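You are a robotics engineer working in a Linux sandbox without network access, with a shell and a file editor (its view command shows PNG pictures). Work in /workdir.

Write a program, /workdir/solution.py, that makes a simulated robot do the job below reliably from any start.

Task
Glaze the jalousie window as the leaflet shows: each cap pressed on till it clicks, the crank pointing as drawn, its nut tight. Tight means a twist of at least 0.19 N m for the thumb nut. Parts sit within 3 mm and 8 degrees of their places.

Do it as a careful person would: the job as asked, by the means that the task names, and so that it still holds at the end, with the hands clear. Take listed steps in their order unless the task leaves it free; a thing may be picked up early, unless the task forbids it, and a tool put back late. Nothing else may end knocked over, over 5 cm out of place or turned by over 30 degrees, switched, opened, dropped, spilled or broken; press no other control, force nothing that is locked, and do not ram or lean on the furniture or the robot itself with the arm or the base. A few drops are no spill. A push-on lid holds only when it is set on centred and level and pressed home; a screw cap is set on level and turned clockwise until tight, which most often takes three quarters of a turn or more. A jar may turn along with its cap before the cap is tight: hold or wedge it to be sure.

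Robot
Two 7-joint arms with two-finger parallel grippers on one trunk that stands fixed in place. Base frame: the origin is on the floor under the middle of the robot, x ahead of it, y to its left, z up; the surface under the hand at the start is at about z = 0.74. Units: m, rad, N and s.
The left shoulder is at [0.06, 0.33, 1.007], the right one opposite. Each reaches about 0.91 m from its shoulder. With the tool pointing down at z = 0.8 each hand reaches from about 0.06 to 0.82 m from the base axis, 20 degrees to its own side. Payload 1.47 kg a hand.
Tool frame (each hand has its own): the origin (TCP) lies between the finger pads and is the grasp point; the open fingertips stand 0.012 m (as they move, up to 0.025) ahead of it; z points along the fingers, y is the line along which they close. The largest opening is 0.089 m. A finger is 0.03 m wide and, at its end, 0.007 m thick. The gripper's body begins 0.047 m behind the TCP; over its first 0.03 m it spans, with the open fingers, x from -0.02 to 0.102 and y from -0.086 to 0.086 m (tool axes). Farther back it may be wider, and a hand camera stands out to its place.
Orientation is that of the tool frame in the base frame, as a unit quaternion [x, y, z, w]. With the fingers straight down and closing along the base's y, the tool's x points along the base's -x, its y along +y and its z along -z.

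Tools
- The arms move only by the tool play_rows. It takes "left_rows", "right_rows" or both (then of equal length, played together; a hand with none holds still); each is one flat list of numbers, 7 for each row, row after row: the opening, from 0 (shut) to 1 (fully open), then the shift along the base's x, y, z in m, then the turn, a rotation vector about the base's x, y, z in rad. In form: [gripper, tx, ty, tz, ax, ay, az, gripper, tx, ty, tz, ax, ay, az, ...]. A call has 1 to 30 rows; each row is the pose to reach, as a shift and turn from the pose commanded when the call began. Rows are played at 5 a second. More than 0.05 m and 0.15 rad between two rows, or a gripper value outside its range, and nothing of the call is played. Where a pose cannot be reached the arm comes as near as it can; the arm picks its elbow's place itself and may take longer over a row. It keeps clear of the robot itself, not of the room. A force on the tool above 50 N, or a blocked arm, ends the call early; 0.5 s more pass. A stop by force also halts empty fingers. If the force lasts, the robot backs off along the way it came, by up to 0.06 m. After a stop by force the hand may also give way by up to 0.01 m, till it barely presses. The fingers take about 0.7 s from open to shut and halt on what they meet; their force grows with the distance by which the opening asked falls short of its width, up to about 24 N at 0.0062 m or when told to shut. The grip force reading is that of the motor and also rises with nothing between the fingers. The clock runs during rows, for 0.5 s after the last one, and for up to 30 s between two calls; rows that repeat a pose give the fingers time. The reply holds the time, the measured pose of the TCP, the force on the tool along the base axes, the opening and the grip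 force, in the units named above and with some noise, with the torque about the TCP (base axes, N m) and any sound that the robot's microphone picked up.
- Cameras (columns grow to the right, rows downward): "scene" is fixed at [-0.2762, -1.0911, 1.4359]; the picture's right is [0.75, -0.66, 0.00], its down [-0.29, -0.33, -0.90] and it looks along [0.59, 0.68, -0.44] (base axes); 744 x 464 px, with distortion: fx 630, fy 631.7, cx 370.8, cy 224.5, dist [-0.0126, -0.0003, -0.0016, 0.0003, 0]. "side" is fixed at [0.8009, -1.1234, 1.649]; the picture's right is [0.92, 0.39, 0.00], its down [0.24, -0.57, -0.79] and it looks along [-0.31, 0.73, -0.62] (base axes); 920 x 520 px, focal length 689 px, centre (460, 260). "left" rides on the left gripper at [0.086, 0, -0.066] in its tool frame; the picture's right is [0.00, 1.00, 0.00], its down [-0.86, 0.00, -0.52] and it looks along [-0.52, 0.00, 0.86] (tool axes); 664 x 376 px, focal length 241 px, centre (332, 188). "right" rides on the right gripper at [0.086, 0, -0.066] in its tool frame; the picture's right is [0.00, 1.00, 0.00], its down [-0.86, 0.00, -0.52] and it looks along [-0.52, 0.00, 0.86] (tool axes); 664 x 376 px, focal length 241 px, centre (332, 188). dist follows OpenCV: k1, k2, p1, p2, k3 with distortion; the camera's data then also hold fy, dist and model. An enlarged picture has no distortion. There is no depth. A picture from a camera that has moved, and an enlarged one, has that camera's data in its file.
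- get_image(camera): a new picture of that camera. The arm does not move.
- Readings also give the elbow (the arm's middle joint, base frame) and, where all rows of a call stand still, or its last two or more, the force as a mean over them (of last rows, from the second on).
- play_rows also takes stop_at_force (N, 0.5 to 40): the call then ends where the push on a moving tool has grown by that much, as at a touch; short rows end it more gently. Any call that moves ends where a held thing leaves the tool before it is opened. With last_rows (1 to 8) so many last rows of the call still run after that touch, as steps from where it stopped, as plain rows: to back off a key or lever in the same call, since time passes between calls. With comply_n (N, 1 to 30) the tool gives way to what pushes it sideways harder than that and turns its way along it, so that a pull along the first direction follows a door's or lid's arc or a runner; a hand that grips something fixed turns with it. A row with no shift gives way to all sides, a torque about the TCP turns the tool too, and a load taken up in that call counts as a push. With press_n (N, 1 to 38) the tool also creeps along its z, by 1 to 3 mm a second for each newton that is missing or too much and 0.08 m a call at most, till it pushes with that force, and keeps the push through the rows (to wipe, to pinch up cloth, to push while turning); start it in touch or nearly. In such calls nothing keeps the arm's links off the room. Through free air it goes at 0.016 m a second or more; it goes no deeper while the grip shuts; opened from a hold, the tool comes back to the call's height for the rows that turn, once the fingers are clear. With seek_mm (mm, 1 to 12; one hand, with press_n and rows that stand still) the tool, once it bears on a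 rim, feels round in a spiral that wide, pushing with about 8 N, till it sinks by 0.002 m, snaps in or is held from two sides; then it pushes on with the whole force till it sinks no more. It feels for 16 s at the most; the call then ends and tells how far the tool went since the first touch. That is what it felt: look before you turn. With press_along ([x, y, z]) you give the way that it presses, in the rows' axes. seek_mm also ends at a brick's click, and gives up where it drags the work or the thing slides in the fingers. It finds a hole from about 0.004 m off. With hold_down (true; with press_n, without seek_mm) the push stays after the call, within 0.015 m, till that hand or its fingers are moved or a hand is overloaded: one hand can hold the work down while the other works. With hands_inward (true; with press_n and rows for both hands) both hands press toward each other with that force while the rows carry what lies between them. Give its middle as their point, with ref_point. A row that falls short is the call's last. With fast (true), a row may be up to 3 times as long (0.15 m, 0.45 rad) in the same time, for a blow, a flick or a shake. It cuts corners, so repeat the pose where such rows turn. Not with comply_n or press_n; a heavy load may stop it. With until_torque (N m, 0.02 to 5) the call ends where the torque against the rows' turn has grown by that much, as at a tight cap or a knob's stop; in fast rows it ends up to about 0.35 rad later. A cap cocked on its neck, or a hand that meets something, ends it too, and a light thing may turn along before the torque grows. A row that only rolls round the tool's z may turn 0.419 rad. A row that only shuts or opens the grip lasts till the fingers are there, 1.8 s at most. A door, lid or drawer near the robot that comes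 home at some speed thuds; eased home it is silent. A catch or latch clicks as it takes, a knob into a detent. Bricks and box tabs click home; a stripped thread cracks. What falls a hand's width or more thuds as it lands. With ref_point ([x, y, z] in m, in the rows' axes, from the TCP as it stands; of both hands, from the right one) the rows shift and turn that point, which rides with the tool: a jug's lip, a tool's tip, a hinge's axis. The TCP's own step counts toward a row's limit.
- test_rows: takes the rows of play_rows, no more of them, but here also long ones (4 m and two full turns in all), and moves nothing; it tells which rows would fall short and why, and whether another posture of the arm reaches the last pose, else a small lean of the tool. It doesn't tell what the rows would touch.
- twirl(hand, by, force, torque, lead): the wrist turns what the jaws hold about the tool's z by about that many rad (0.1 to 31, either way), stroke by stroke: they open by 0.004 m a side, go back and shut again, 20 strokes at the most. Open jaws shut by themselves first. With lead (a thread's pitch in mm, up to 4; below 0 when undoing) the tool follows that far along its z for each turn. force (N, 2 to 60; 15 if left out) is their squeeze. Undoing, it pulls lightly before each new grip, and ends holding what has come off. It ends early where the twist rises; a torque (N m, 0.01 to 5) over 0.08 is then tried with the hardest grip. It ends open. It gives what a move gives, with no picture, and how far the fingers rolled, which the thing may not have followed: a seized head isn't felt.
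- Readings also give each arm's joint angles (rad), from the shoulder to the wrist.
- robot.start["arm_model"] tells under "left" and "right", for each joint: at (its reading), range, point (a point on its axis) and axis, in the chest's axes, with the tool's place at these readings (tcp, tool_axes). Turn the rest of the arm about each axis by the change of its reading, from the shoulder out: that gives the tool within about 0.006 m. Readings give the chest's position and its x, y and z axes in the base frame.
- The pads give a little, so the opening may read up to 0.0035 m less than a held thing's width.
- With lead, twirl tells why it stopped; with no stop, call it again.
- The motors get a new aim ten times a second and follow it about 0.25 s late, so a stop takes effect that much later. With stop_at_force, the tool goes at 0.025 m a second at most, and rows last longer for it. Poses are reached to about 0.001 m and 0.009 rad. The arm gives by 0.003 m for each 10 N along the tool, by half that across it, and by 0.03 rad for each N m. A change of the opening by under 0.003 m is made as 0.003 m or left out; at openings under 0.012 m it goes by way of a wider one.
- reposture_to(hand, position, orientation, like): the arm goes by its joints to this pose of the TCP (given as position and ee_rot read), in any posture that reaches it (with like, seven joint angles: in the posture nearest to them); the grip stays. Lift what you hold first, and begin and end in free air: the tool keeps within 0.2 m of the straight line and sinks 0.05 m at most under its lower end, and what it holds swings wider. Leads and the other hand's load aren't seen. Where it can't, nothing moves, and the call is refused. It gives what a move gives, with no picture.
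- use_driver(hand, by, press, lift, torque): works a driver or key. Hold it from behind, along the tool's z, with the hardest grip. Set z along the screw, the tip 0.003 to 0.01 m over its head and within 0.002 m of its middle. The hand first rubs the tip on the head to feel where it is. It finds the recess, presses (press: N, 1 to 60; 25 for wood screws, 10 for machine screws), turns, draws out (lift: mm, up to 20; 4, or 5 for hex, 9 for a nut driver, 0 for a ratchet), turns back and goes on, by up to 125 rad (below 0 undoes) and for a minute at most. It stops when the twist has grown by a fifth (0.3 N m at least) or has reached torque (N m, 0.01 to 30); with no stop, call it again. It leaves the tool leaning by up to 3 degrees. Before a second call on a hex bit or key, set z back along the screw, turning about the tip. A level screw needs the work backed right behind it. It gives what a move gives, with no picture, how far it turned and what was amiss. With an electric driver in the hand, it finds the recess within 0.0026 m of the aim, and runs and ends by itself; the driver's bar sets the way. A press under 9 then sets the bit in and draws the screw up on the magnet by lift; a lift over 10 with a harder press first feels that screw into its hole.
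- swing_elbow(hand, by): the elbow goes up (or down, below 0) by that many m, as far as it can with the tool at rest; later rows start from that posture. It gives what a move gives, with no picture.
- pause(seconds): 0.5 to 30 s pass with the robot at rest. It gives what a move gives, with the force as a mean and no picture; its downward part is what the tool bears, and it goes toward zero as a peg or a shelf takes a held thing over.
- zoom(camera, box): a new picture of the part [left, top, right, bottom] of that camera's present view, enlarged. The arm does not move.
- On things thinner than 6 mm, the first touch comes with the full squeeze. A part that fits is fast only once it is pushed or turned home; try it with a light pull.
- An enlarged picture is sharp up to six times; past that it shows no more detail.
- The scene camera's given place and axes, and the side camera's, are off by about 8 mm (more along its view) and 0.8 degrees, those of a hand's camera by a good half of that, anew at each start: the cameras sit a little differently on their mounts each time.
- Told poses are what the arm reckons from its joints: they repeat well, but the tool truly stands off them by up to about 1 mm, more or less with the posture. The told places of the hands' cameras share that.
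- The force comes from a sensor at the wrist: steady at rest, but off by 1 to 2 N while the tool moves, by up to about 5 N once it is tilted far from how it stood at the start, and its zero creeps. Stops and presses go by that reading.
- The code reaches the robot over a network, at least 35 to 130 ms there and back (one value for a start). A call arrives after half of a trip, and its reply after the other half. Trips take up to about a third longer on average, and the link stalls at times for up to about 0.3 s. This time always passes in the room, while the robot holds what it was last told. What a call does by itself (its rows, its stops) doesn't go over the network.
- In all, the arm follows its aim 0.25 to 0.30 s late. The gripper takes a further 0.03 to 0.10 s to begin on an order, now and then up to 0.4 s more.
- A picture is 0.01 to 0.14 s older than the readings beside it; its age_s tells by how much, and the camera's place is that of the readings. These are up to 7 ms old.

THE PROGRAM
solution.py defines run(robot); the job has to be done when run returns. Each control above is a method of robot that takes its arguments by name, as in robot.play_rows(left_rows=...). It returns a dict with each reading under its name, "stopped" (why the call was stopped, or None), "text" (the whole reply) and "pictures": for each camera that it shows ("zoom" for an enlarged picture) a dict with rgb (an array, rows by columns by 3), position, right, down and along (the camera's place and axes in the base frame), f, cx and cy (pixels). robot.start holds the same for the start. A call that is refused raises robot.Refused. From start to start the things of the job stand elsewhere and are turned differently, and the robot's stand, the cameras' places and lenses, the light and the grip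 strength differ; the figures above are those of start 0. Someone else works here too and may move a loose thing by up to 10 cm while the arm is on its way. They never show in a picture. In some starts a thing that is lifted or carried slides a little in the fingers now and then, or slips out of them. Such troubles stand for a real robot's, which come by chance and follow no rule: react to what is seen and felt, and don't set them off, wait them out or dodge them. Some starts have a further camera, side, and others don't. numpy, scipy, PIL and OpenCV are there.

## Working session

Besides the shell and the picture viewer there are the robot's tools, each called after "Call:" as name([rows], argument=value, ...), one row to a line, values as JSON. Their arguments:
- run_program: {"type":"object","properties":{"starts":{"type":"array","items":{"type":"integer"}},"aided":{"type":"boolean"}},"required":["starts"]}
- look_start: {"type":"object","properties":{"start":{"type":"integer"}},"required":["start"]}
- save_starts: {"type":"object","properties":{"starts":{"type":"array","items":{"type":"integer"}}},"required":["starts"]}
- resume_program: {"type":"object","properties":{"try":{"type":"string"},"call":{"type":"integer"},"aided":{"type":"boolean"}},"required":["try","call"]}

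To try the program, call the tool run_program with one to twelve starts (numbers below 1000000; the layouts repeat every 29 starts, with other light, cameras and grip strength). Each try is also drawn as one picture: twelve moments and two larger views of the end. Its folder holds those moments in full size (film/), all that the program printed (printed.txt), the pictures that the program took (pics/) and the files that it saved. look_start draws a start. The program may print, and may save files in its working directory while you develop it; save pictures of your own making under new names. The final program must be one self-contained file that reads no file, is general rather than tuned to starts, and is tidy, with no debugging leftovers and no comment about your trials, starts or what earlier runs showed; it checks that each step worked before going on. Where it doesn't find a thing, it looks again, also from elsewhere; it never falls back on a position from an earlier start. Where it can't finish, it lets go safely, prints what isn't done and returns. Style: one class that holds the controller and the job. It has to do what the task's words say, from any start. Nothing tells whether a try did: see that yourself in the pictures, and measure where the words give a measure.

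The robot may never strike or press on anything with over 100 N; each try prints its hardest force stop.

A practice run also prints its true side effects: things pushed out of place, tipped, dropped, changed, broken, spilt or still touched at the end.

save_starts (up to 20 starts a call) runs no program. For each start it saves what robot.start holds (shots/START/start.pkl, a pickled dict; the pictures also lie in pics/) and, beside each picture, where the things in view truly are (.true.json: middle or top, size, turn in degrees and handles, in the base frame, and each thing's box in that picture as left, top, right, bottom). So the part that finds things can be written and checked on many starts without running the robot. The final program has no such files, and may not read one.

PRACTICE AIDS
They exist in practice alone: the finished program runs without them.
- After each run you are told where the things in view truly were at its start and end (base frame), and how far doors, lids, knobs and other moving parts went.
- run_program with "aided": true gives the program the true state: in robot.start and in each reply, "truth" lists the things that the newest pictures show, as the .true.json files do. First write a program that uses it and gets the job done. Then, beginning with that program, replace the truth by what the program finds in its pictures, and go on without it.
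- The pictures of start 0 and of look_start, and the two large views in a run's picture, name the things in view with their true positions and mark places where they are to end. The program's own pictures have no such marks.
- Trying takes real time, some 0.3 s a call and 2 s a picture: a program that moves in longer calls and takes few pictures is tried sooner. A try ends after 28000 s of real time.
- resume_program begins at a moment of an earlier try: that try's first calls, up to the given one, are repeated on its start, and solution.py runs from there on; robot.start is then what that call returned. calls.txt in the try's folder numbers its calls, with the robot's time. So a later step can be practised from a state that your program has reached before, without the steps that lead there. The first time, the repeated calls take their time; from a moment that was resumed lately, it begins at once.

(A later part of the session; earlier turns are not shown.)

```bash
cd /workdir; ls; wc -l src/*.py; cat src/a_geom.py src/b_parts.py
```

```text
K.pkl
dev.py
dim.pkl
e1.py
e10.py
e11.py
e12.py
e2.py
e3.py
e4.py
e5.py
e6.py
e7.py
e8.py
e9.py
fing.pkl
fitdim.py
fitfing.py
fitparts.py
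full.py
hooks.py
inject.py
k.pkl
lg
lib0.py
log.txt
mk.sh
mont.py
off.py
old
pics
runs
shots
sm
smoke.py
solution.py
src
start0
t1.py
t10.py
t11.py
t12.py
t13.py
t14.py
t15.py
t16.py
t17.py
t18.py
t19.py
t2.py
t20.py
t21.py
t22.py
t23.py
t24.py
t25.py
t26.py
t27.py
t3.py
t4.py
t5.py
t6.py
t7.py
t8.py
t9.py
tri.py
truth.py
v
vis0.py
  156 src/a_geom.py
  167 src/b_parts.py
  149 src/c_fit.py
  206 src/d_find.py
  128 src/d_plan.py
  319 src/e_ctrl.py
  632 src/f_job.py
 1757 total
"""Glazes a jalousie window: slats, clip caps, crank and thumb nut, in the leaflet's order.

Everything is found by fitting solid models of the parts to the edges in the hand cameras' pictures.
The window frame also serves as the target on which both cameras are calibrated.
"""
from contextlib import suppress
from functools import lru_cache, partial
from itertools import islice, product
from types import SimpleNamespace as Record

import cv2
import numpy as np
from scipy.spatial.transform import Rotation

DEG = np.pi / 180
UP = np.array([0.0, 0.0, 1.0])


# ---------------------------------------------------------------- poses (4 x 4 matrices)

def turn(x=0.0, y=0.0, z=0.0):
    return cv2.Rodrigues(np.array([x, y, z], float))[0]


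def pose(position=(0, 0, 0), axes=np.eye(3)):
    result = np.eye(4)
    result[:3, :3], result[:3, 3] = axes, position
    return result


def shift(x=0.0, y=0.0, z=0.0):
    return pose((x, y, z))


def flat(x, y, z, yaw):
    return pose((x, y, z), turn(z=yaw))


def twist(six):
    return pose(six[:3], turn(*six[3:]))


def inverse(frame):
    return pose(-frame[:3, :3].T @ frame[:3, 3], frame[:3, :3].T)


def apply(frame, points):
    return np.asarray(points) @ frame[:3, :3].T + frame[:3, 3]


def yaw_of(frame):
    return np.arctan2(frame[1, 0], frame[0, 0])


def lean_of(frame):
    return np.arccos(min(1.0, abs(frame[2, 2])))


def wrap(angle, period=2 * np.pi):
    return (angle + period / 2) % period - period / 2


def unit(vectors):
    return vectors / np.maximum(np.linalg.norm(vectors, axis=-1, keepdims=True), 1e-12)


def rotation_between(start, goal):
    return Rotation.from_matrix(goal[:3, :3] @ start[:3, :3].T).as_rotvec()


def distance(one, other):
    return np.linalg.norm(one[:3, 3] - other[:3, 3])


def raised(frame, by):
    return shift(z=by) @ frame


# ---------------------------------------------------------------- solid models

def loft(bottom, top):
    """The convex solid between two rings of corners."""
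    bottom, top = np.array(bottom, float), np.array(top, float)
    middle = np.vstack([bottom, top]).mean(0)
    normals = np.vstack([np.cross(np.roll(bottom, -1, 0) - bottom, top - bottom),
                         np.cross(bottom[1] - bottom[0], bottom[2] - bottom[1]),
                         np.cross(top[1] - top[0], top[2] - top[1])])
    anchors = np.vstack([bottom, bottom[0], top[0]])
    normals = unit(normals) * np.sign(((anchors - middle) * normals).sum(1))[:, None]
    return Record(bottom=bottom, top=top, normals=normals, offsets=(normals * anchors).sum(1))


def rectangle(xs, ys, z):
    return [(xs[0], ys[0], z), (xs[1], ys[0], z), (xs[1], ys[1], z), (xs[0], ys[1], z)]


def circle(x, y, z, radius, corners=16, phase=0.0):
    angles = phase + 2 * np.pi * np.arange(corners) / corners
    return np.c_[x + radius * np.cos(angles), y + radius * np.sin(angles), np.full(corners, z)]


def block(xs, ys, zs):
    return loft(rectangle(xs, ys, zs[0]), rectangle(xs, ys, zs[1]))


def rod(x, y, zs, radius, corners=16, phase=0.0):
    return loft(circle(x, y, zs[0], radius, corners, phase), circle(x, y, zs[1], radius, corners, phase))


def moved(frame, solids):
    return [loft(apply(frame, s.bottom), apply(frame, s.top)) for s in solids]


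def corners_of(solids):
    return np.vstack([ring for s in solids for ring in (s.bottom, s.top)])


def depth_outside(solid, points):
    """How far each point lies outside the solid's faces (below zero inside it)."""
    return (points @ solid.normals.T - solid.offsets).max(-1)


def model(solids, spacing, lines=(), most=24):
    """Samples along the edges of solids, and along further lines (ring, normal) drawn on them."""
    edges = []
    for index, s in enumerate(solids):
        n = len(s.bottom)
        for i in range(n):
            j = (i + 1) % n
            edges += [(s.bottom[i], s.bottom[j], s.normals[i], s.normals[n], index),
                      (s.top[i], s.top[j], s.normals[i], s.normals[n + 1], index),
                      (s.bottom[j], s.top[j], s.normals[i], s.normals[j], index)]
    for ring, normal in lines:
        edges += [(a, b, normal, normal, -1) for a, b in zip(ring, np.roll(ring, -1, 0))]
    rows = []
    for a, b, left, right, index in edges:
        length = np.linalg.norm(b - a)
        count = min(most, int(length / spacing + 0.7))
        rows += [[*(a + (b - a) * (k + 0.5) / count), *(b - a) / length, *left, *right, index] for k in range(count)]
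    rows = np.array(rows)
    for index, s in enumerate(solids):
        rows = rows[(depth_outside(s, rows[:, :3]) > 1e-4) | np.isin(rows[:, 12], (index, -1))]
    left, right = rows[:, 6:9], rows[:, 9:12]
    return Record(solids=solids, points=rows[:, :3], tangents=rows[:, 3:6], left=left, right=right,
                  crease=((left * right).sum(1) < 0.6) | (rows[:, 12] < 0))


def blocked(points, eye, solids):
    """Which of the points have a solid between them and the eye."""
    hit = np.zeros(len(points), bool)
    for s in solids:
        at_point = points @ s.normals.T - s.offsets + 1.5e-4
        rate = s.normals @ eye - s.offsets + 1.5e-4 - at_point
        crossing = -at_point / np.where(abs(rate) < 1e-12, 1e-12, rate)
        hit |= np.where(rate < 0, crossing, 0).max(1, initial=0) < np.where(rate >= 0, crossing, 1).min(1, initial=1)
    return hit


# ---------------------------------------------------------------- the hand

FINGERS_DOWN = np.diag([-1.0, 1.0, -1.0])
CAMERA_MOUNT = pose((0.0864, 0.0, -0.0662), Rotation.from_matrix(
    [[0, -0.8562, -0.5167], [1, 0, 0], [0, -0.5167, 0.8562]]).as_matrix())
CAMERA_SLANT = 31.1 * DEG
WIDEST = 0.0889
SIDE = {"left": 1, "right": -1}
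OTHER = {"left": "right", "right": "left"}
UPPER_ARM, FOREARM, FOREARM_KINK, ARM_STRETCH = 0.2976, 0.3507, 12.6 * DEG, 0.640
PLAIN_POSTURE = [0.0, -0.4, 0.0, 2.25, 0.0, 0.95, 0.0]


def tip_of(opening):
    """How far the fingertips stand ahead of the TCP."""
    return 0.0115 + np.sqrt(0.055 ** 2 - (opening / 2 - 0.009) ** 2) - 0.042


def finger_solids(opening, grow=0.0):
    """Boxes round the fingers and their links, in the tool frame."""
    tip, face, solids = tip_of(opening), opening / 2, []
    swing = np.arcsin((face - 0.009) / 0.055)
    for s in (-1, 1):
        for half, inner, outer, back, front in ((0.016, 0.0, 0.007, 0.041, 0.0), (0.008, 0.007, 0.014, 0.041, 0.008),
                                                (0.018, 0.003, 0.019, 0.054, 0.038)):
            solids.append(block((-half - grow, half + grow), (s * (face + inner - grow), s * (face + outer + grow)),
                                (tip - back - grow, tip - front + grow)))
        solids.append(loft(rectangle((-0.018 - grow, 0.018 + grow), (s * 0.012, s * 0.06), -0.076),
                           rectangle((-0.018 - grow, 0.018 + grow), (s * (face + 0.003 - grow), s * (face + 0.02 + grow)),
                                     tip - 0.046)))
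        knuckle = [(0.035, -0.1), (0.035 + 0.058 * np.sin(swing + 0.47), -0.09 + 0.058 * np.cos(swing + 0.47)),
                   (0.035 + 0.063 * np.sin(swing + 0.08), -0.09 + 0.063 * np.cos(swing + 0.08)), (face + 0.014, tip - 0.04)]
        solids.append(loft(*[[(x, s * (y + grow), z + grow) for y, z in knuckle] for x in (-0.009 - grow, 0.009 + grow)]))
    return solids


HAND_BODY = [loft(rectangle((-0.023, 0.023), (-0.053, 0.053), -0.046), rectangle((-0.039, 0.039), (-0.053, 0.053), -0.145)),
             block((-0.058, -0.025), (-0.025, 0.025), (-0.125, -0.079)), block((0.068, 0.112), (-0.016, 0.016), (-0.105, -0.056)),
             block((0.03, 0.09), (-0.008, 0.008), (-0.13, -0.085)), block((-0.04, 0.04), (-0.054, 0.054), (-0.18, -0.145)),
             loft(rectangle((-0.04, 0.04), (-0.04, 0.04), -0.18), rectangle((-0.1, 0.1), (-0.1, 0.1), -0.23)),
             block((-0.1, 0.1), (-0.1, 0.1), (-0.29, -0.23))]


def finger_model(opening):
    """The pads, plates and ribs of both fingers, on which the camera's mount is calibrated."""
    tip, solids = tip_of(opening), []
    for s, (half, back, front, radius, inner, outer) in product((-1, 1), (
            (0.0147, 0.0387, 0.0008, 0.0029, 0.00014, 0.00205), (0.01616, 0.03976, 0.0002, 0.003, 0.00205, 0.00704),
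            (0.00803, 0.05, 0.0073, 0.0072, 0.00704, 0.01406))):
        corners = rectangle((radius - half, half - radius), (tip - back + radius, tip - front - radius), 0)
        ring = np.vstack([circle(x, z, 0, radius, 8, np.pi + k * np.pi / 2)[:3] for k, (x, z, _) in enumerate(corners)])
        solids.append(loft(*[ring[:, (0, 2, 1)] + (0, s * (opening / 2 + y), 0) for y in (inner, outer)]))
    return model(solids, 0.0015)


def link_solids(opening):
    """What hides the fingers' roots from the camera."""
    tip, wide = tip_of(opening), (-0.0185, 0.0185)
    return [block((-0.03, 0.03), (-0.1, 0.1), (-0.1, tip - 0.05)),
            *(loft(rectangle(wide, (s * 0.012, s * 0.028), -0.076),
                   rectangle(wide, (s * (opening / 2 + 0.003), s * (opening / 2 + 0.019)), tip - 0.048)) for s in (-1, 1))]


def upright(heading, pitch=0.0):
    """Tool axes with the camera's side toward heading and the fingers pitched toward that side."""
    return turn(z=heading - np.pi) @ turn(y=pitch) @ FINGERS_DOWN


def lean_and_spin(axes):
    """Splits tool axes into a lean from the vertical (rotation vector) and a spin about the vertical."""
    swing = np.array([axes[1, 2], -axes[0, 2], 0.0])
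    lean = unit(swing) * np.arctan2(np.linalg.norm(swing), -axes[2, 2])
    return lean, yaw_of(turn(*-lean) @ axes @ FINGERS_DOWN)


# ---------------------------------------------------------------- the parts

TABLE, TRAVEL_HEIGHT = 0.74, 0.185
WANTED = {"cap": 8, "crank": 1, "nut": 1}
VIEWPOINTS = ((0, -0.05), (0.04, -0.4), (0.17, -0.14), (-0.12, -0.2), (0, 0.12), (0, 0.03), (0.06, -0.15),
              (0.19, -0.3), (0, 0.3), (-0.13, 0.09), (0.15, 0.12))
FRAME_HALF = (0.132, 0.220)
SLOTS = 0.1653 - 0.0891 * np.arange(4)
CLIP_X, CLIP_TOP = 0.106, 0.1216
SPINDLE = np.array([-0.1051, -0.1801])
COLLAR_TOP, HEXAGON_TOP, SPINDLE_TOP = 0.0551, 0.063, 0.0808


def clip_solids(side, y):
    """One U channel with its chamfered mouth."""
    lip, back, walls = CLIP_TOP - 0.004, (side * 0.111, side * 0.1141), (side * 0.098, side * 0.111)
    across = (y - 0.0065, y + 0.0065)
    solids = [block(back, across, (0.006, lip)),
              loft(rectangle(back, across, lip), rectangle((side * 0.1126, side * 0.1138), across, CLIP_TOP))]
    for s in (-1, 1):
        wall, rim = (y + s * 0.0035, y + s * 0.0065), (y + s * 0.005, y + s * 0.0063)
        solids += [block(walls, wall, (0.006, lip)), loft(rectangle(walls, wall, lip), rectangle(walls, rim, CLIP_TOP))]
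    return solids


def bar_solids():
    solids = [block((-0.116, 0.116), (-0.220, -0.2003), (0, 0.0443)), block((-0.116, 0.116), (0.2055, 0.220), (0, 0.0443))]
    for s in (-1, 1):
        solids += [block((s * 0.116, s * 0.132), (-0.220, 0.220), (0, 0.0443)),
                   block((s * 0.1138, s * 0.1166), (-0.167, 0.180), (0.049, 0.058))]
    return solids


def spindle_solids():
    x, y = SPINDLE
    return [rod(x, y, (0.048, COLLAR_TOP), 0.012, 24), rod(x, y, (COLLAR_TOP, HEXAGON_TOP), 0.0052, 6),
            rod(x, y, (HEXAGON_TOP, SPINDLE_TOP - 0.0015), 0.003),
            loft(circle(x, y, SPINDLE_TOP - 0.0015, 0.003), circle(x, y, SPINDLE_TOP, 0.002))]


def crank_model():
    arm = np.vstack([circle(0, 0, 0, 0.012, 24, 86 * DEG)[:13], circle(0.062, 0, 0, 0.008, 16, -86 * DEG)[:9]])
    knob = [rod(0.062, 0, (0.012, 0.0178), 0.0055), rod(0.062, 0, (0.018, 0.0325), 0.0074)]
    return model([loft(arm, arm + 0.012 * UP), *knob], 0.0018, [(circle(0, 0, 0.012, 0.0056, 6, np.pi / 6), UP)])


FRAME = model(bar_solids() + spindle_solids() + [s for side in (-1, 1) for y in SLOTS for s in clip_solids(side, y)],
              0.008, most=40)
FRAME_BULK = [*bar_solids(), *spindle_solids()[:3],
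              block(SPINDLE[0] + np.array([-0.017, 0.017]), SPINDLE[1] + np.array([-0.017, 0.017]), (0, 0.048)),
              *(block((s * 0.098, s * 0.1141), (y - 0.0065, y + 0.0065), (0, CLIP_TOP)) for s in (-1, 1) for y in SLOTS),
              *(block((s * 0.132, s * 0.153), (y - 0.013, y + 0.013), (0, 0.006)) for s in (-1, 1) for y in (-0.087, 0.14))]
LEAFLET = [block((0.01 * k, 0.195), (-0.225, 0.225), (0, 0.019 * (k + 1))) for k in range(14)]
HOLDER = block((-0.095, 0.095), (-0.085, 0.085), (0, 0.04))
HOLDER_SLOTS = np.array([-0.06, -0.02, 0.02, 0.06])
SLAT_REST, SLAT_HEIGHT, CAP_HEIGHT = 0.008, 0.1, 0.0168

# Each part has its origin in the middle of its underside (the crank's under its hole) and x along its length.
SHAPES = {"slat": model([block((-0.11, 0.11), (-0.003, 0.003), (0, SLAT_HEIGHT))], 0.001, most=30),
          "cap": model([loft(rectangle((-0.0115, 0.0115), (-0.01, 0.01), 0),
                             rectangle((-0.0111, 0.0111), (-0.00965, 0.00965), CAP_HEIGHT))], 0.0015),
          "crank": crank_model(),
          "nut": model([rod(0, 0, (0.005, 0.0132), 0.0124, 24), rod(0, 0, (0, 0.005), 0.0073, 24)], 0.0018,
                       [(circle(0, 0, 0.0138, 0.0034, 24), UP), (circle(0, 0, 0, 0.0036, 24), -UP)])}
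UNDERSIDES = {"cap": model([], 0.0015, [(np.array(rectangle((-0.0087, 0.0087), (-0.0072, 0.0072), 0)), -UP)]),
              "nut": model([], 0.0015, [(circle(0, 0, 0, 0.007, 24), -UP)])}
CLIPS = {side: model(clip_solids(side, 0), 0.001, most=16) for side in (-1, 1)}
STEM = model(spindle_solids(), 0.001)


def lie(kind, yaws, roll=0, slope=0, spin=0):
    """One way for a part to rest on the table (angles in degrees), and the yaws at which to look for it."""
    axes = turn(y=slope * DEG) @ turn(x=roll * DEG) @ turn(z=spin * DEG)
    lowest = (corners_of(SHAPES[kind].solids) @ axes.T)[:, 2].min()
    return Record(place=pose((*-0.007 * axes[:2, 2], -lowest), axes), yaws=np.array(yaws) * DEG)


# The first lie of each part is upright; the others are those of a part that has fallen.
LIES = {"cap": [lie("cap", range(0, 180, 30)), lie("cap", range(0, 360, 30), 90), lie("cap", range(0, 360, 30), 90, spin=90),
                lie("cap", range(0, 180, 30), 180)],
        "crank": [lie("crank", [0]), lie("crank", [-10, 0, 10], 90, 3.7), lie("crank", [-10, 0, 10], -90, 3.7),
                  lie("crank", [0], 180, -16.5)],
        "nut": [lie("nut", [0]), lie("nut", range(0, 360, 20), 90), lie("nut", [0], 180)]}

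# The leaflet: the slats' colours from the left, the far caps before the near ones, and where the crank points.
SLAT_COLOURS = ("green", "green", "frosted", "frosted")
CAP_SIDES = (1, -1)
CRANK_YAW = -30 * DEG
SLAT_SEAT, CAP_SEAT, CRANK_SEAT, NUT_SEAT = 0.014, 0.114, 0.0565, 0.0688
THREAD_PITCH, NUT_TIGHT, NUT_AIM = 0.001, 0.19, 0.26
```

```bash
cd /workdir; cat src/e_ctrl.py
```

```text
# ---------------------------------------------------------------- the controller and the job

class Trouble(Exception):
    """A step went wrong in a way that the step itself cannot mend."""


class Slip(Trouble):
    """A part has left the fingers."""


class Glazier:
    def __init__(self, robot):
        self.robot = robot
        self.reading = robot.start
        self.grip = {hand: 1.0 for hand in SIDE}
        self.mount_error = {hand: np.zeros(6) for hand in SIDE}
        chest = np.array(robot.start["chest position"])
        self.shoulder = {hand: chest + robot.start["arm_model"][hand]["point"][1] for hand in SIDE}
        self.table = TABLE
        self.frame = self.leaflet = self.holder = None
        self.loose = []         # the small parts that lie on the table
        self.racked = []        # the slats that stand in the holder
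        self.fitted = []        # all that is on the window
        self.obstacles = []     # solids round things that were felt but not seen
        self.shunned = []       # tool poses at which a grasp has failed
        self.last_seen = []     # points near which parts that are being looked for were last known to be
        self.clicks = 0         # how many clicks the microphone has picked up
        self.load = {}          # for each hand that holds a part: that part, with its place in the tool frame

    # ------------------------------------------------------------ readings and moves

    def tool(self, hand):
        return pose(self.reading[hand + "_position"], Rotation.from_quat(self.reading[hand + "_ee_rot"]).as_matrix())

    def opening(self, hand):
        return self.reading[hand + "_grip_width"]

    def holds(self, hand):
        return self.opening(hand) > max(0.002, self.load[hand].width - 0.008)

    def carries_slat(self, hand):
        return hand in self.load and self.load[hand].kind == "slat"

    def wrist_roll(self, hand, tool):
        """Roughly what the last joint reads at this pose."""
        away = tool[:3, 3] - 0.2 * tool[:3, 2] - self.shoulder[hand]
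        return wrap(SIDE[hand] * (lean_and_spin(tool[:3, :3])[1] - np.arctan2(away[1], away[0])) - np.pi)

    def wrist(self, hand, tool):
        """The shortest way from the shoulder to the wrist at this pose."""
        along = tool[:3, 2]
        away = tool[:3, 3] - 0.247 * along - self.shoulder[hand]
        return away - 0.076 * unit(away - (away @ along) * along)

    def stretch(self, hand, tool):
        return np.linalg.norm(self.wrist(hand, tool))

    def wrist_bend(self, hand, tool):
        """How far the tool points below the line of the forearm, with the elbow up."""
        wrist = self.wrist(hand, tool)
        span, level = np.linalg.norm(wrist), unit(wrist[:2])
        corner = np.arccos(np.clip((span ** 2 + FOREARM ** 2 - UPPER_ARM ** 2) / (2 * span * FOREARM), -1, 1))
        return np.arctan2(-tool[2, 2], tool[:2, 2] @ level) - np.arctan2(-wrist[2], wrist[:2] @ level) - corner - FOREARM_KINK

    def reaches(self, hand, tool):
        """Whether the hand gets to this pose, coming down from the height at which it travels, with its wrist bent."""
        above = raised(tool, max(0, self.table + TRAVEL_HEIGHT - tool[2, 3]))
        return (max(self.stretch(hand, tool), self.stretch(hand, above)) < ARM_STRETCH
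                and abs(self.wrist_roll(hand, tool)) < 2.6 and self.wrist_bend(hand, raised(tool, 0.02)) > 0.22)

    def within_reach(self, hand, tool):
        """This pose, drawn toward the shoulder as far as the arm needs."""
        while self.stretch(hand, tool) > ARM_STRETCH - 0.02:
            tool = shift(*0.01 * unit(self.shoulder[hand] - tool[:3, 3])[:2]) @ tool
        return tool

    def rows_to(self, hand, goals, step=0.045, swing=0.14):
        """The poses, one a row, that lead through goals without winding the wrist past its stop."""
        here, poses = self.tool(hand), []
        joint = self.reading[hand + "_joint angles"][6]
        roll = joint + wrap(self.wrist_roll(hand, here) - joint)
        for goal in goals:
            (lean0, spin0), (lean1, spin1) = lean_and_spin(here[:3, :3]), lean_and_spin(goal[:3, :3])
            spin = wrap(spin1 - spin0)
            goal_roll = roll + wrap(self.wrist_roll(hand, goal) - roll)
            if abs(spin) > 0.3 or abs(goal_roll) > 2.9:
                goal_roll = self.wrist_roll(hand, goal)
                spin += 2 * np.pi * np.round((SIDE[hand] * (goal_roll - roll) - spin) / (2 * np.pi))
            way = goal[:3, 3] - here[:3, 3]
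            count = 1 + int(max(np.linalg.norm(way) / step, (abs(spin) + np.linalg.norm(lean1 - lean0)) / swing))
            for part in np.arange(1, count + 1) / count:
                poses.append(pose(here[:3, 3] + part * way, turn(*lean0 + part * (lean1 - lean0))
                                  @ turn(z=spin0 + part * spin) @ FINGERS_DOWN))
            here, roll = goal, goal_roll
        return poses

    def rows(self, hand, poses):
        """The argument of play_rows for these poses, from where the tool stands."""
        here, turned, rows = self.tool(hand), np.zeros(3), []
        for p in poses:
            short = rotation_between(here, p)
            turned = min((short, short - 2 * np.pi * unit(short)), key=lambda t: np.linalg.norm(t - turned))
            rows.append([self.grip[hand], *(p[:3, 3] - here[:3, 3]), *turned])
        return {hand + "_rows": np.ravel(rows).tolist()}

    def play(self, hand, poses, **options):
        """Plays poses as rows; returns why the call stopped, or None."""
        return self.heed(hand, self.robot.play_rows(**self.rows(hand, poses), **options))

    def heed(self, hand, reading):
        """Takes in the reply to a move."""
        self.reading = reading
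        self.clicks += any(line.startswith("heard") and "snap" in line for line in self.reading["text"].splitlines())
        if hand in self.load and ("left the tool" in (self.reading["stopped"] or "") or not self.holds(hand)):
            self.last_seen.append(self.tool(hand)[:3, 3])
            raise Slip(f"the {self.load.pop(hand).kind} slipped from the fingers")
        return self.reading["stopped"]

    def move(self, hand, *goals, step=0.045, brisk=False):
        """Moves through goals in free air."""
        poses = self.rows_to(hand, goals, *((0.055, 0.25) if brisk else (step,)))
        while poses:
            count = 1
            while count < min(30, len(poses)) and np.linalg.norm(rotation_between(self.tool(hand), poses[count])) < 2.9:
                count += 1
            if self.play(hand, poses[:count], fast=brisk) or distance(self.tool(hand), poses[count - 1]) > 0.012:
                raise Trouble(f"the {hand} hand did not get through: {self.reading['stopped'] or 'out of reach'}")
            poses = poses[count:]

    def settle(self, hand, goal):
        """Moves to a nearby goal and takes up what the arm leaves of the way."""
        for _ in range(3):
            self.move(hand, goal, step=0.025)
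            if distance(self.tool(hand), goal) < 0.0007 and np.linalg.norm(rotation_between(self.tool(hand), goal)) < 0.006:
                break

    def feel(self, hand, goal, force, step=0.004, **options):
        """Moves straight toward goal till the push has grown by force; returns whether it has."""
        poses = self.rows_to(hand, [goal], max(step, distance(self.tool(hand), goal) / 29))
        return bool(self.play(hand, poses, stop_at_force=force, **options))

    def set_grip(self, hand, opening):
        self.grip[hand] = float(np.clip(opening / WIDEST, 0, 1))
        self.play(hand, [self.tool(hand)])

    def travel_level(self, hand):
        return self.table + TRAVEL_HEIGHT + 0.08 * self.carries_slat(hand)

    def route(self, hand, goal):
        """The corners of a way up, across over everything on the table, and down to goal."""
        here, relief = self.tool(hand), self.relief()
        for level in self.travel_level(hand) + np.arange(5) * 0.04:
            up, over = (raised(p, max(0, level - p[2, 3])) for p in (here, goal))
            across = self.rows_to(hand, [up, over])[len(self.rows_to(hand, [up])):-1]
            if all(hand_room(relief, p, self.grip[hand] * WIDEST) == len(MARGINS) for p in across):
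                break
        return ([up, up] if up[2, 3] > here[2, 3] + 0.01 else []) + ([over, over, goal] if over[2, 3] > goal[2, 3] else [goal])

    def unwind(self, hand):
        """Brings the arm back to its plain posture, by way of a pose at which the upper arm stands upright."""
        y, z, axes = SIDE[hand] * 0.42, self.table + 0.35, upright(0, 20 * DEG)
        self.move(hand, *self.route(hand, pose((0.61, y, z), axes)), brisk=not self.carries_slat(hand))
        for x in (0.48, 0.53, 0.57):
            with suppress(self.robot.Refused):
                self.heed(hand, self.robot.reposture_to(hand=hand, position=[x, y, float(z)], like=PLAIN_POSTURE,
                                                        orientation=Rotation.from_matrix(axes).as_quat().tolist()))
                return

    def travel(self, hand, goal):
        """Goes to goal over everything on the table, first unwinding the arm if a joint would meet its stop."""
        trial = self.robot.test_rows(**self.rows(hand, self.rows_to(hand, self.route(hand, goal), 0.1, 0.4)[:30]))
        if "every row is in reach" not in trial["text"] or abs(np.take(self.reading[hand + "_joint angles"], (0, 2))).max() > 2.4:
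            self.unwind(hand)
        self.move(hand, *self.route(hand, goal), brisk=not self.carries_slat(hand))

    def make_way(self, hand):
        """Takes the hand back to its own side."""
        rest = pose((0.36, SIDE[hand] * 0.52, self.table + 0.33), upright(0, 20 * DEG))
        if distance(self.tool(hand), rest) > 0.05:
            self.travel(hand, rest)

    # ------------------------------------------------------------ cameras

    def look(self, hand, points=None):
        """A picture of the hand's camera, enlarged round points if they are given."""
        size = np.array([664, 376])
        box = [0, 0, *size]
        if points is not None:
            camera = self.tool(hand) @ CAMERA_MOUNT @ twist(self.mount_error[hand])
            pixels = project(Record(camera=camera, f=241.4, centre=size / 2), points)
            half = size / 2 * np.clip((np.ptp(pixels, axis=0) / size).max(), 1 / 6, 1)
            middle = np.clip((pixels.max(0) + pixels.min(0)) / 2, half, size - half)
            box = [*(middle - half), *(middle + half)]
        if box[2] - box[0] > 640:
            picture = self.robot.get_image(camera=hand)["pictures"][hand]
        else:
            picture = self.robot.zoom(camera=hand, box=[round(float(b), 1) for b in box])["pictures"]["zoom"]
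        return make_view(picture, self.mount_error[hand], self.opening(hand))

    def look_at(self, hand, kind, place, around=0.012):
        corners = apply(place, SHAPES[kind].points)
        return self.look(hand, np.vstack([corners + offset for offset in grid([around, around, 0], 2)]))

    def overhead(self, hand, point, height):
        """The pose at which the camera looks straight down on this point of the table, or the nearest in reach."""
        axes = upright(0, CAMERA_SLANT)
        return self.within_reach(hand, pose((*point[:2], self.table + height) - axes @ CAMERA_MOUNT[:3, 3], axes))

    def look_down(self, hand, point, height):
        """A picture from above this point of the table, with the fingers wide open."""
        self.travel(hand, self.overhead(hand, point, height))
        if self.grip[hand] < 1:
            self.set_grip(hand, WIDEST)
        return self.look(hand)

    # ------------------------------------------------------------ what stands where

    def solids(self, without=None):
        """All that is known to stand on the table."""
        solids = self.obstacles + ([] if self.frame is None else moved(self.frame, FRAME_BULK))
        solids += [] if self.leaflet is None else moved(self.leaflet, LEAFLET)
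        solids += [] if self.holder is None else moved(self.holder, [HOLDER])
        for part in self.loose + self.racked + self.fitted:
            solids += [] if part is without else moved(part.place, SHAPES[part.kind].solids)
        return solids

    def relief(self, without=None):
        return make_relief(self.solids(without), self.table)

    def calibrate_camera(self, hand):
        """Finds the camera's mount from pictures of the fingers, wide open and nearly shut."""
        views = []
        for opening, sides in ((0.035, [(-1, 1)]), (WIDEST, [(-1,), (1,)])):
            self.set_grip(hand, opening)
            self.reading = self.robot.pause(seconds=0.5)
            for side in sides:
                corners = [(x, s * (opening / 2 + y), tip_of(opening) + z)
                           for s, x, y, z in product(side, (-0.02, 0.02), (-0.004, 0.024), (0.004, -0.055))]
                views.append(self.look(hand, apply(self.tool(hand), corners)))
        result = calibrate(views)
        if result.merit < 0.25:
            raise Trouble(f"the {hand} camera does not show its fingers well")
        self.mount_error[hand] = result.mount_error
        return views

    def find_window(self):
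        """Calibrates both cameras and finds the frame and the leaflet."""
        fingers, wide = {}, {}
        for hand, y in (("left", 0.45), ("right", -0.05)):
            self.look_down(hand, (0.55, y), 0.47)
            fingers[hand], wide[hand] = self.calibrate_camera(hand), self.look(hand)
        frame = find_frame(list(wide.values()), self.table).place
        for hand, x, y in (("left", 0.02, 0.24), ("right", 0.06, -0.1)):
            view = self.look_down(hand, apply(frame, (x, y, 0)), 0.42)
            found = fit([view], FRAME, frame, [0.01, 0.01, 0.005, 0, 0, 0.03], (0.014, 0.006, 0.003),
                        tries=grid([0.008, 0.008, 0.006, 0, 0, 0.025], 5))
            if found.merit < 0.18:
                raise Trouble("the window frame is not in sight")
            frame = flat(*found.place[:2, 3], self.table, yaw_of(found.place))
            result = calibrate(fingers[hand], [wide[hand], view], frame, self.mount_error[hand])
            self.mount_error[hand], frame = result.mount_error, result.frame
            if hand == "left":
                self.make_way(hand)
        self.frame, self.table = frame, frame[2, 3]
        leaflet = find_leaflet(view, frame)
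        self.leaflet = leaflet.place if leaflet.merit > 0.5 else frame @ shift(0.2)

    def find_slats(self):
        """Finds the holder and the slats that still stand in it."""
        offsets = [y for y in HOLDER_SLOTS if y not in [part.offset for part in self.fitted if part.kind == "slat"]]
        guess = self.frame @ shift(0.04, 0.38) if self.holder is None else self.holder
        for height in (0.46, 0.40, 0.43, 0.37):
            view = self.look_down("left", apply(guess, (0.02, 0, 0)), height)
            holder = find_holder(view, self.frame, offsets)
            centred, guess = distance(holder.place, guess) < 0.05, holder.place
            if centred and holder.merit > 0.3 and sorted(map(str, holder.colours)) == sorted(SLAT_COLOURS[-len(offsets):]):
                self.holder = holder.place
                self.racked = [Record(kind="slat", place=holder.place @ shift(0, offset, SLAT_REST), offset=offset, colour=colour)
                               for offset, colour in zip(offsets, holder.colours)]
                return
        raise Trouble("the slats are not in sight")

    def sight_frame(self, views, near):
        """The frame's place as these pictures show it, true above all round the pose near."""
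        others = [s for part in self.racked + self.fitted for s in moved(part.place, SHAPES[part.kind].solids)]
        for hand, part in self.load.items():
            others += moved(self.tool(hand) @ part.held, SHAPES[part.kind].solids)
        frame = fit(views, FRAME, self.frame, [0.003, 0.003, 0.002, 0.004, 0.004, 0.004], (0.006, 0.003, 0.0015), others,
                    grid([0.003, 0.003, 0.002, 0, 0, 0], 5), near)
        return frame.place if frame.merit > 0.15 and frame.seen > 80 else self.frame

    def scan(self, hand, point, height=0.4):
        """Looks down on this point and adds the small parts that show there and are not known yet."""
        self.make_way(OTHER[hand])
        view = self.look_down(hand, point, height)
        correction = self.frame @ inverse(self.sight_frame([view], self.frame))
        view.camera = correction @ view.camera
        for kind, spots in spot_parts(view, self.table, outline(view, [*self.solids(), *view.screens], 1)):
            screens = self.solids()
            u, v = np.round(project(view, apply(spots[0], (0, 0, 0.013)))).astype(int)
            if self.count(kind) < WANTED[kind] and not outline(view, screens, 1)[v, u]:
                close = self.look_at(hand, kind, spots[0], 0.02)
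                close.camera = correction @ close.camera
                self.loose += filter(None, [recognise(close, kind, spots, screens)])

    def count(self, kind):
        return sum(part.kind == kind for part in [*self.loose, *self.racked, *self.fitted, *self.load.values()])

    def survey(self):
        """Looks over the table, from one place after another, till all the small parts are found."""
        points = list(apply(self.frame, [(x, y, 0) for x, y in VIEWPOINTS]))
        for point in points[:2] + self.last_seen[::-1] + points[2:]:
            if all(self.count(kind) == number for kind, number in WANTED.items()):
                break
            if not any(np.linalg.norm(part.place[:2, 3] - point[:2]) < 0.003 for part in self.loose):
                self.scan("left" if point[1] > self.frame[1, 3] + 0.1 else "right", point)
        self.last_seen = []
```

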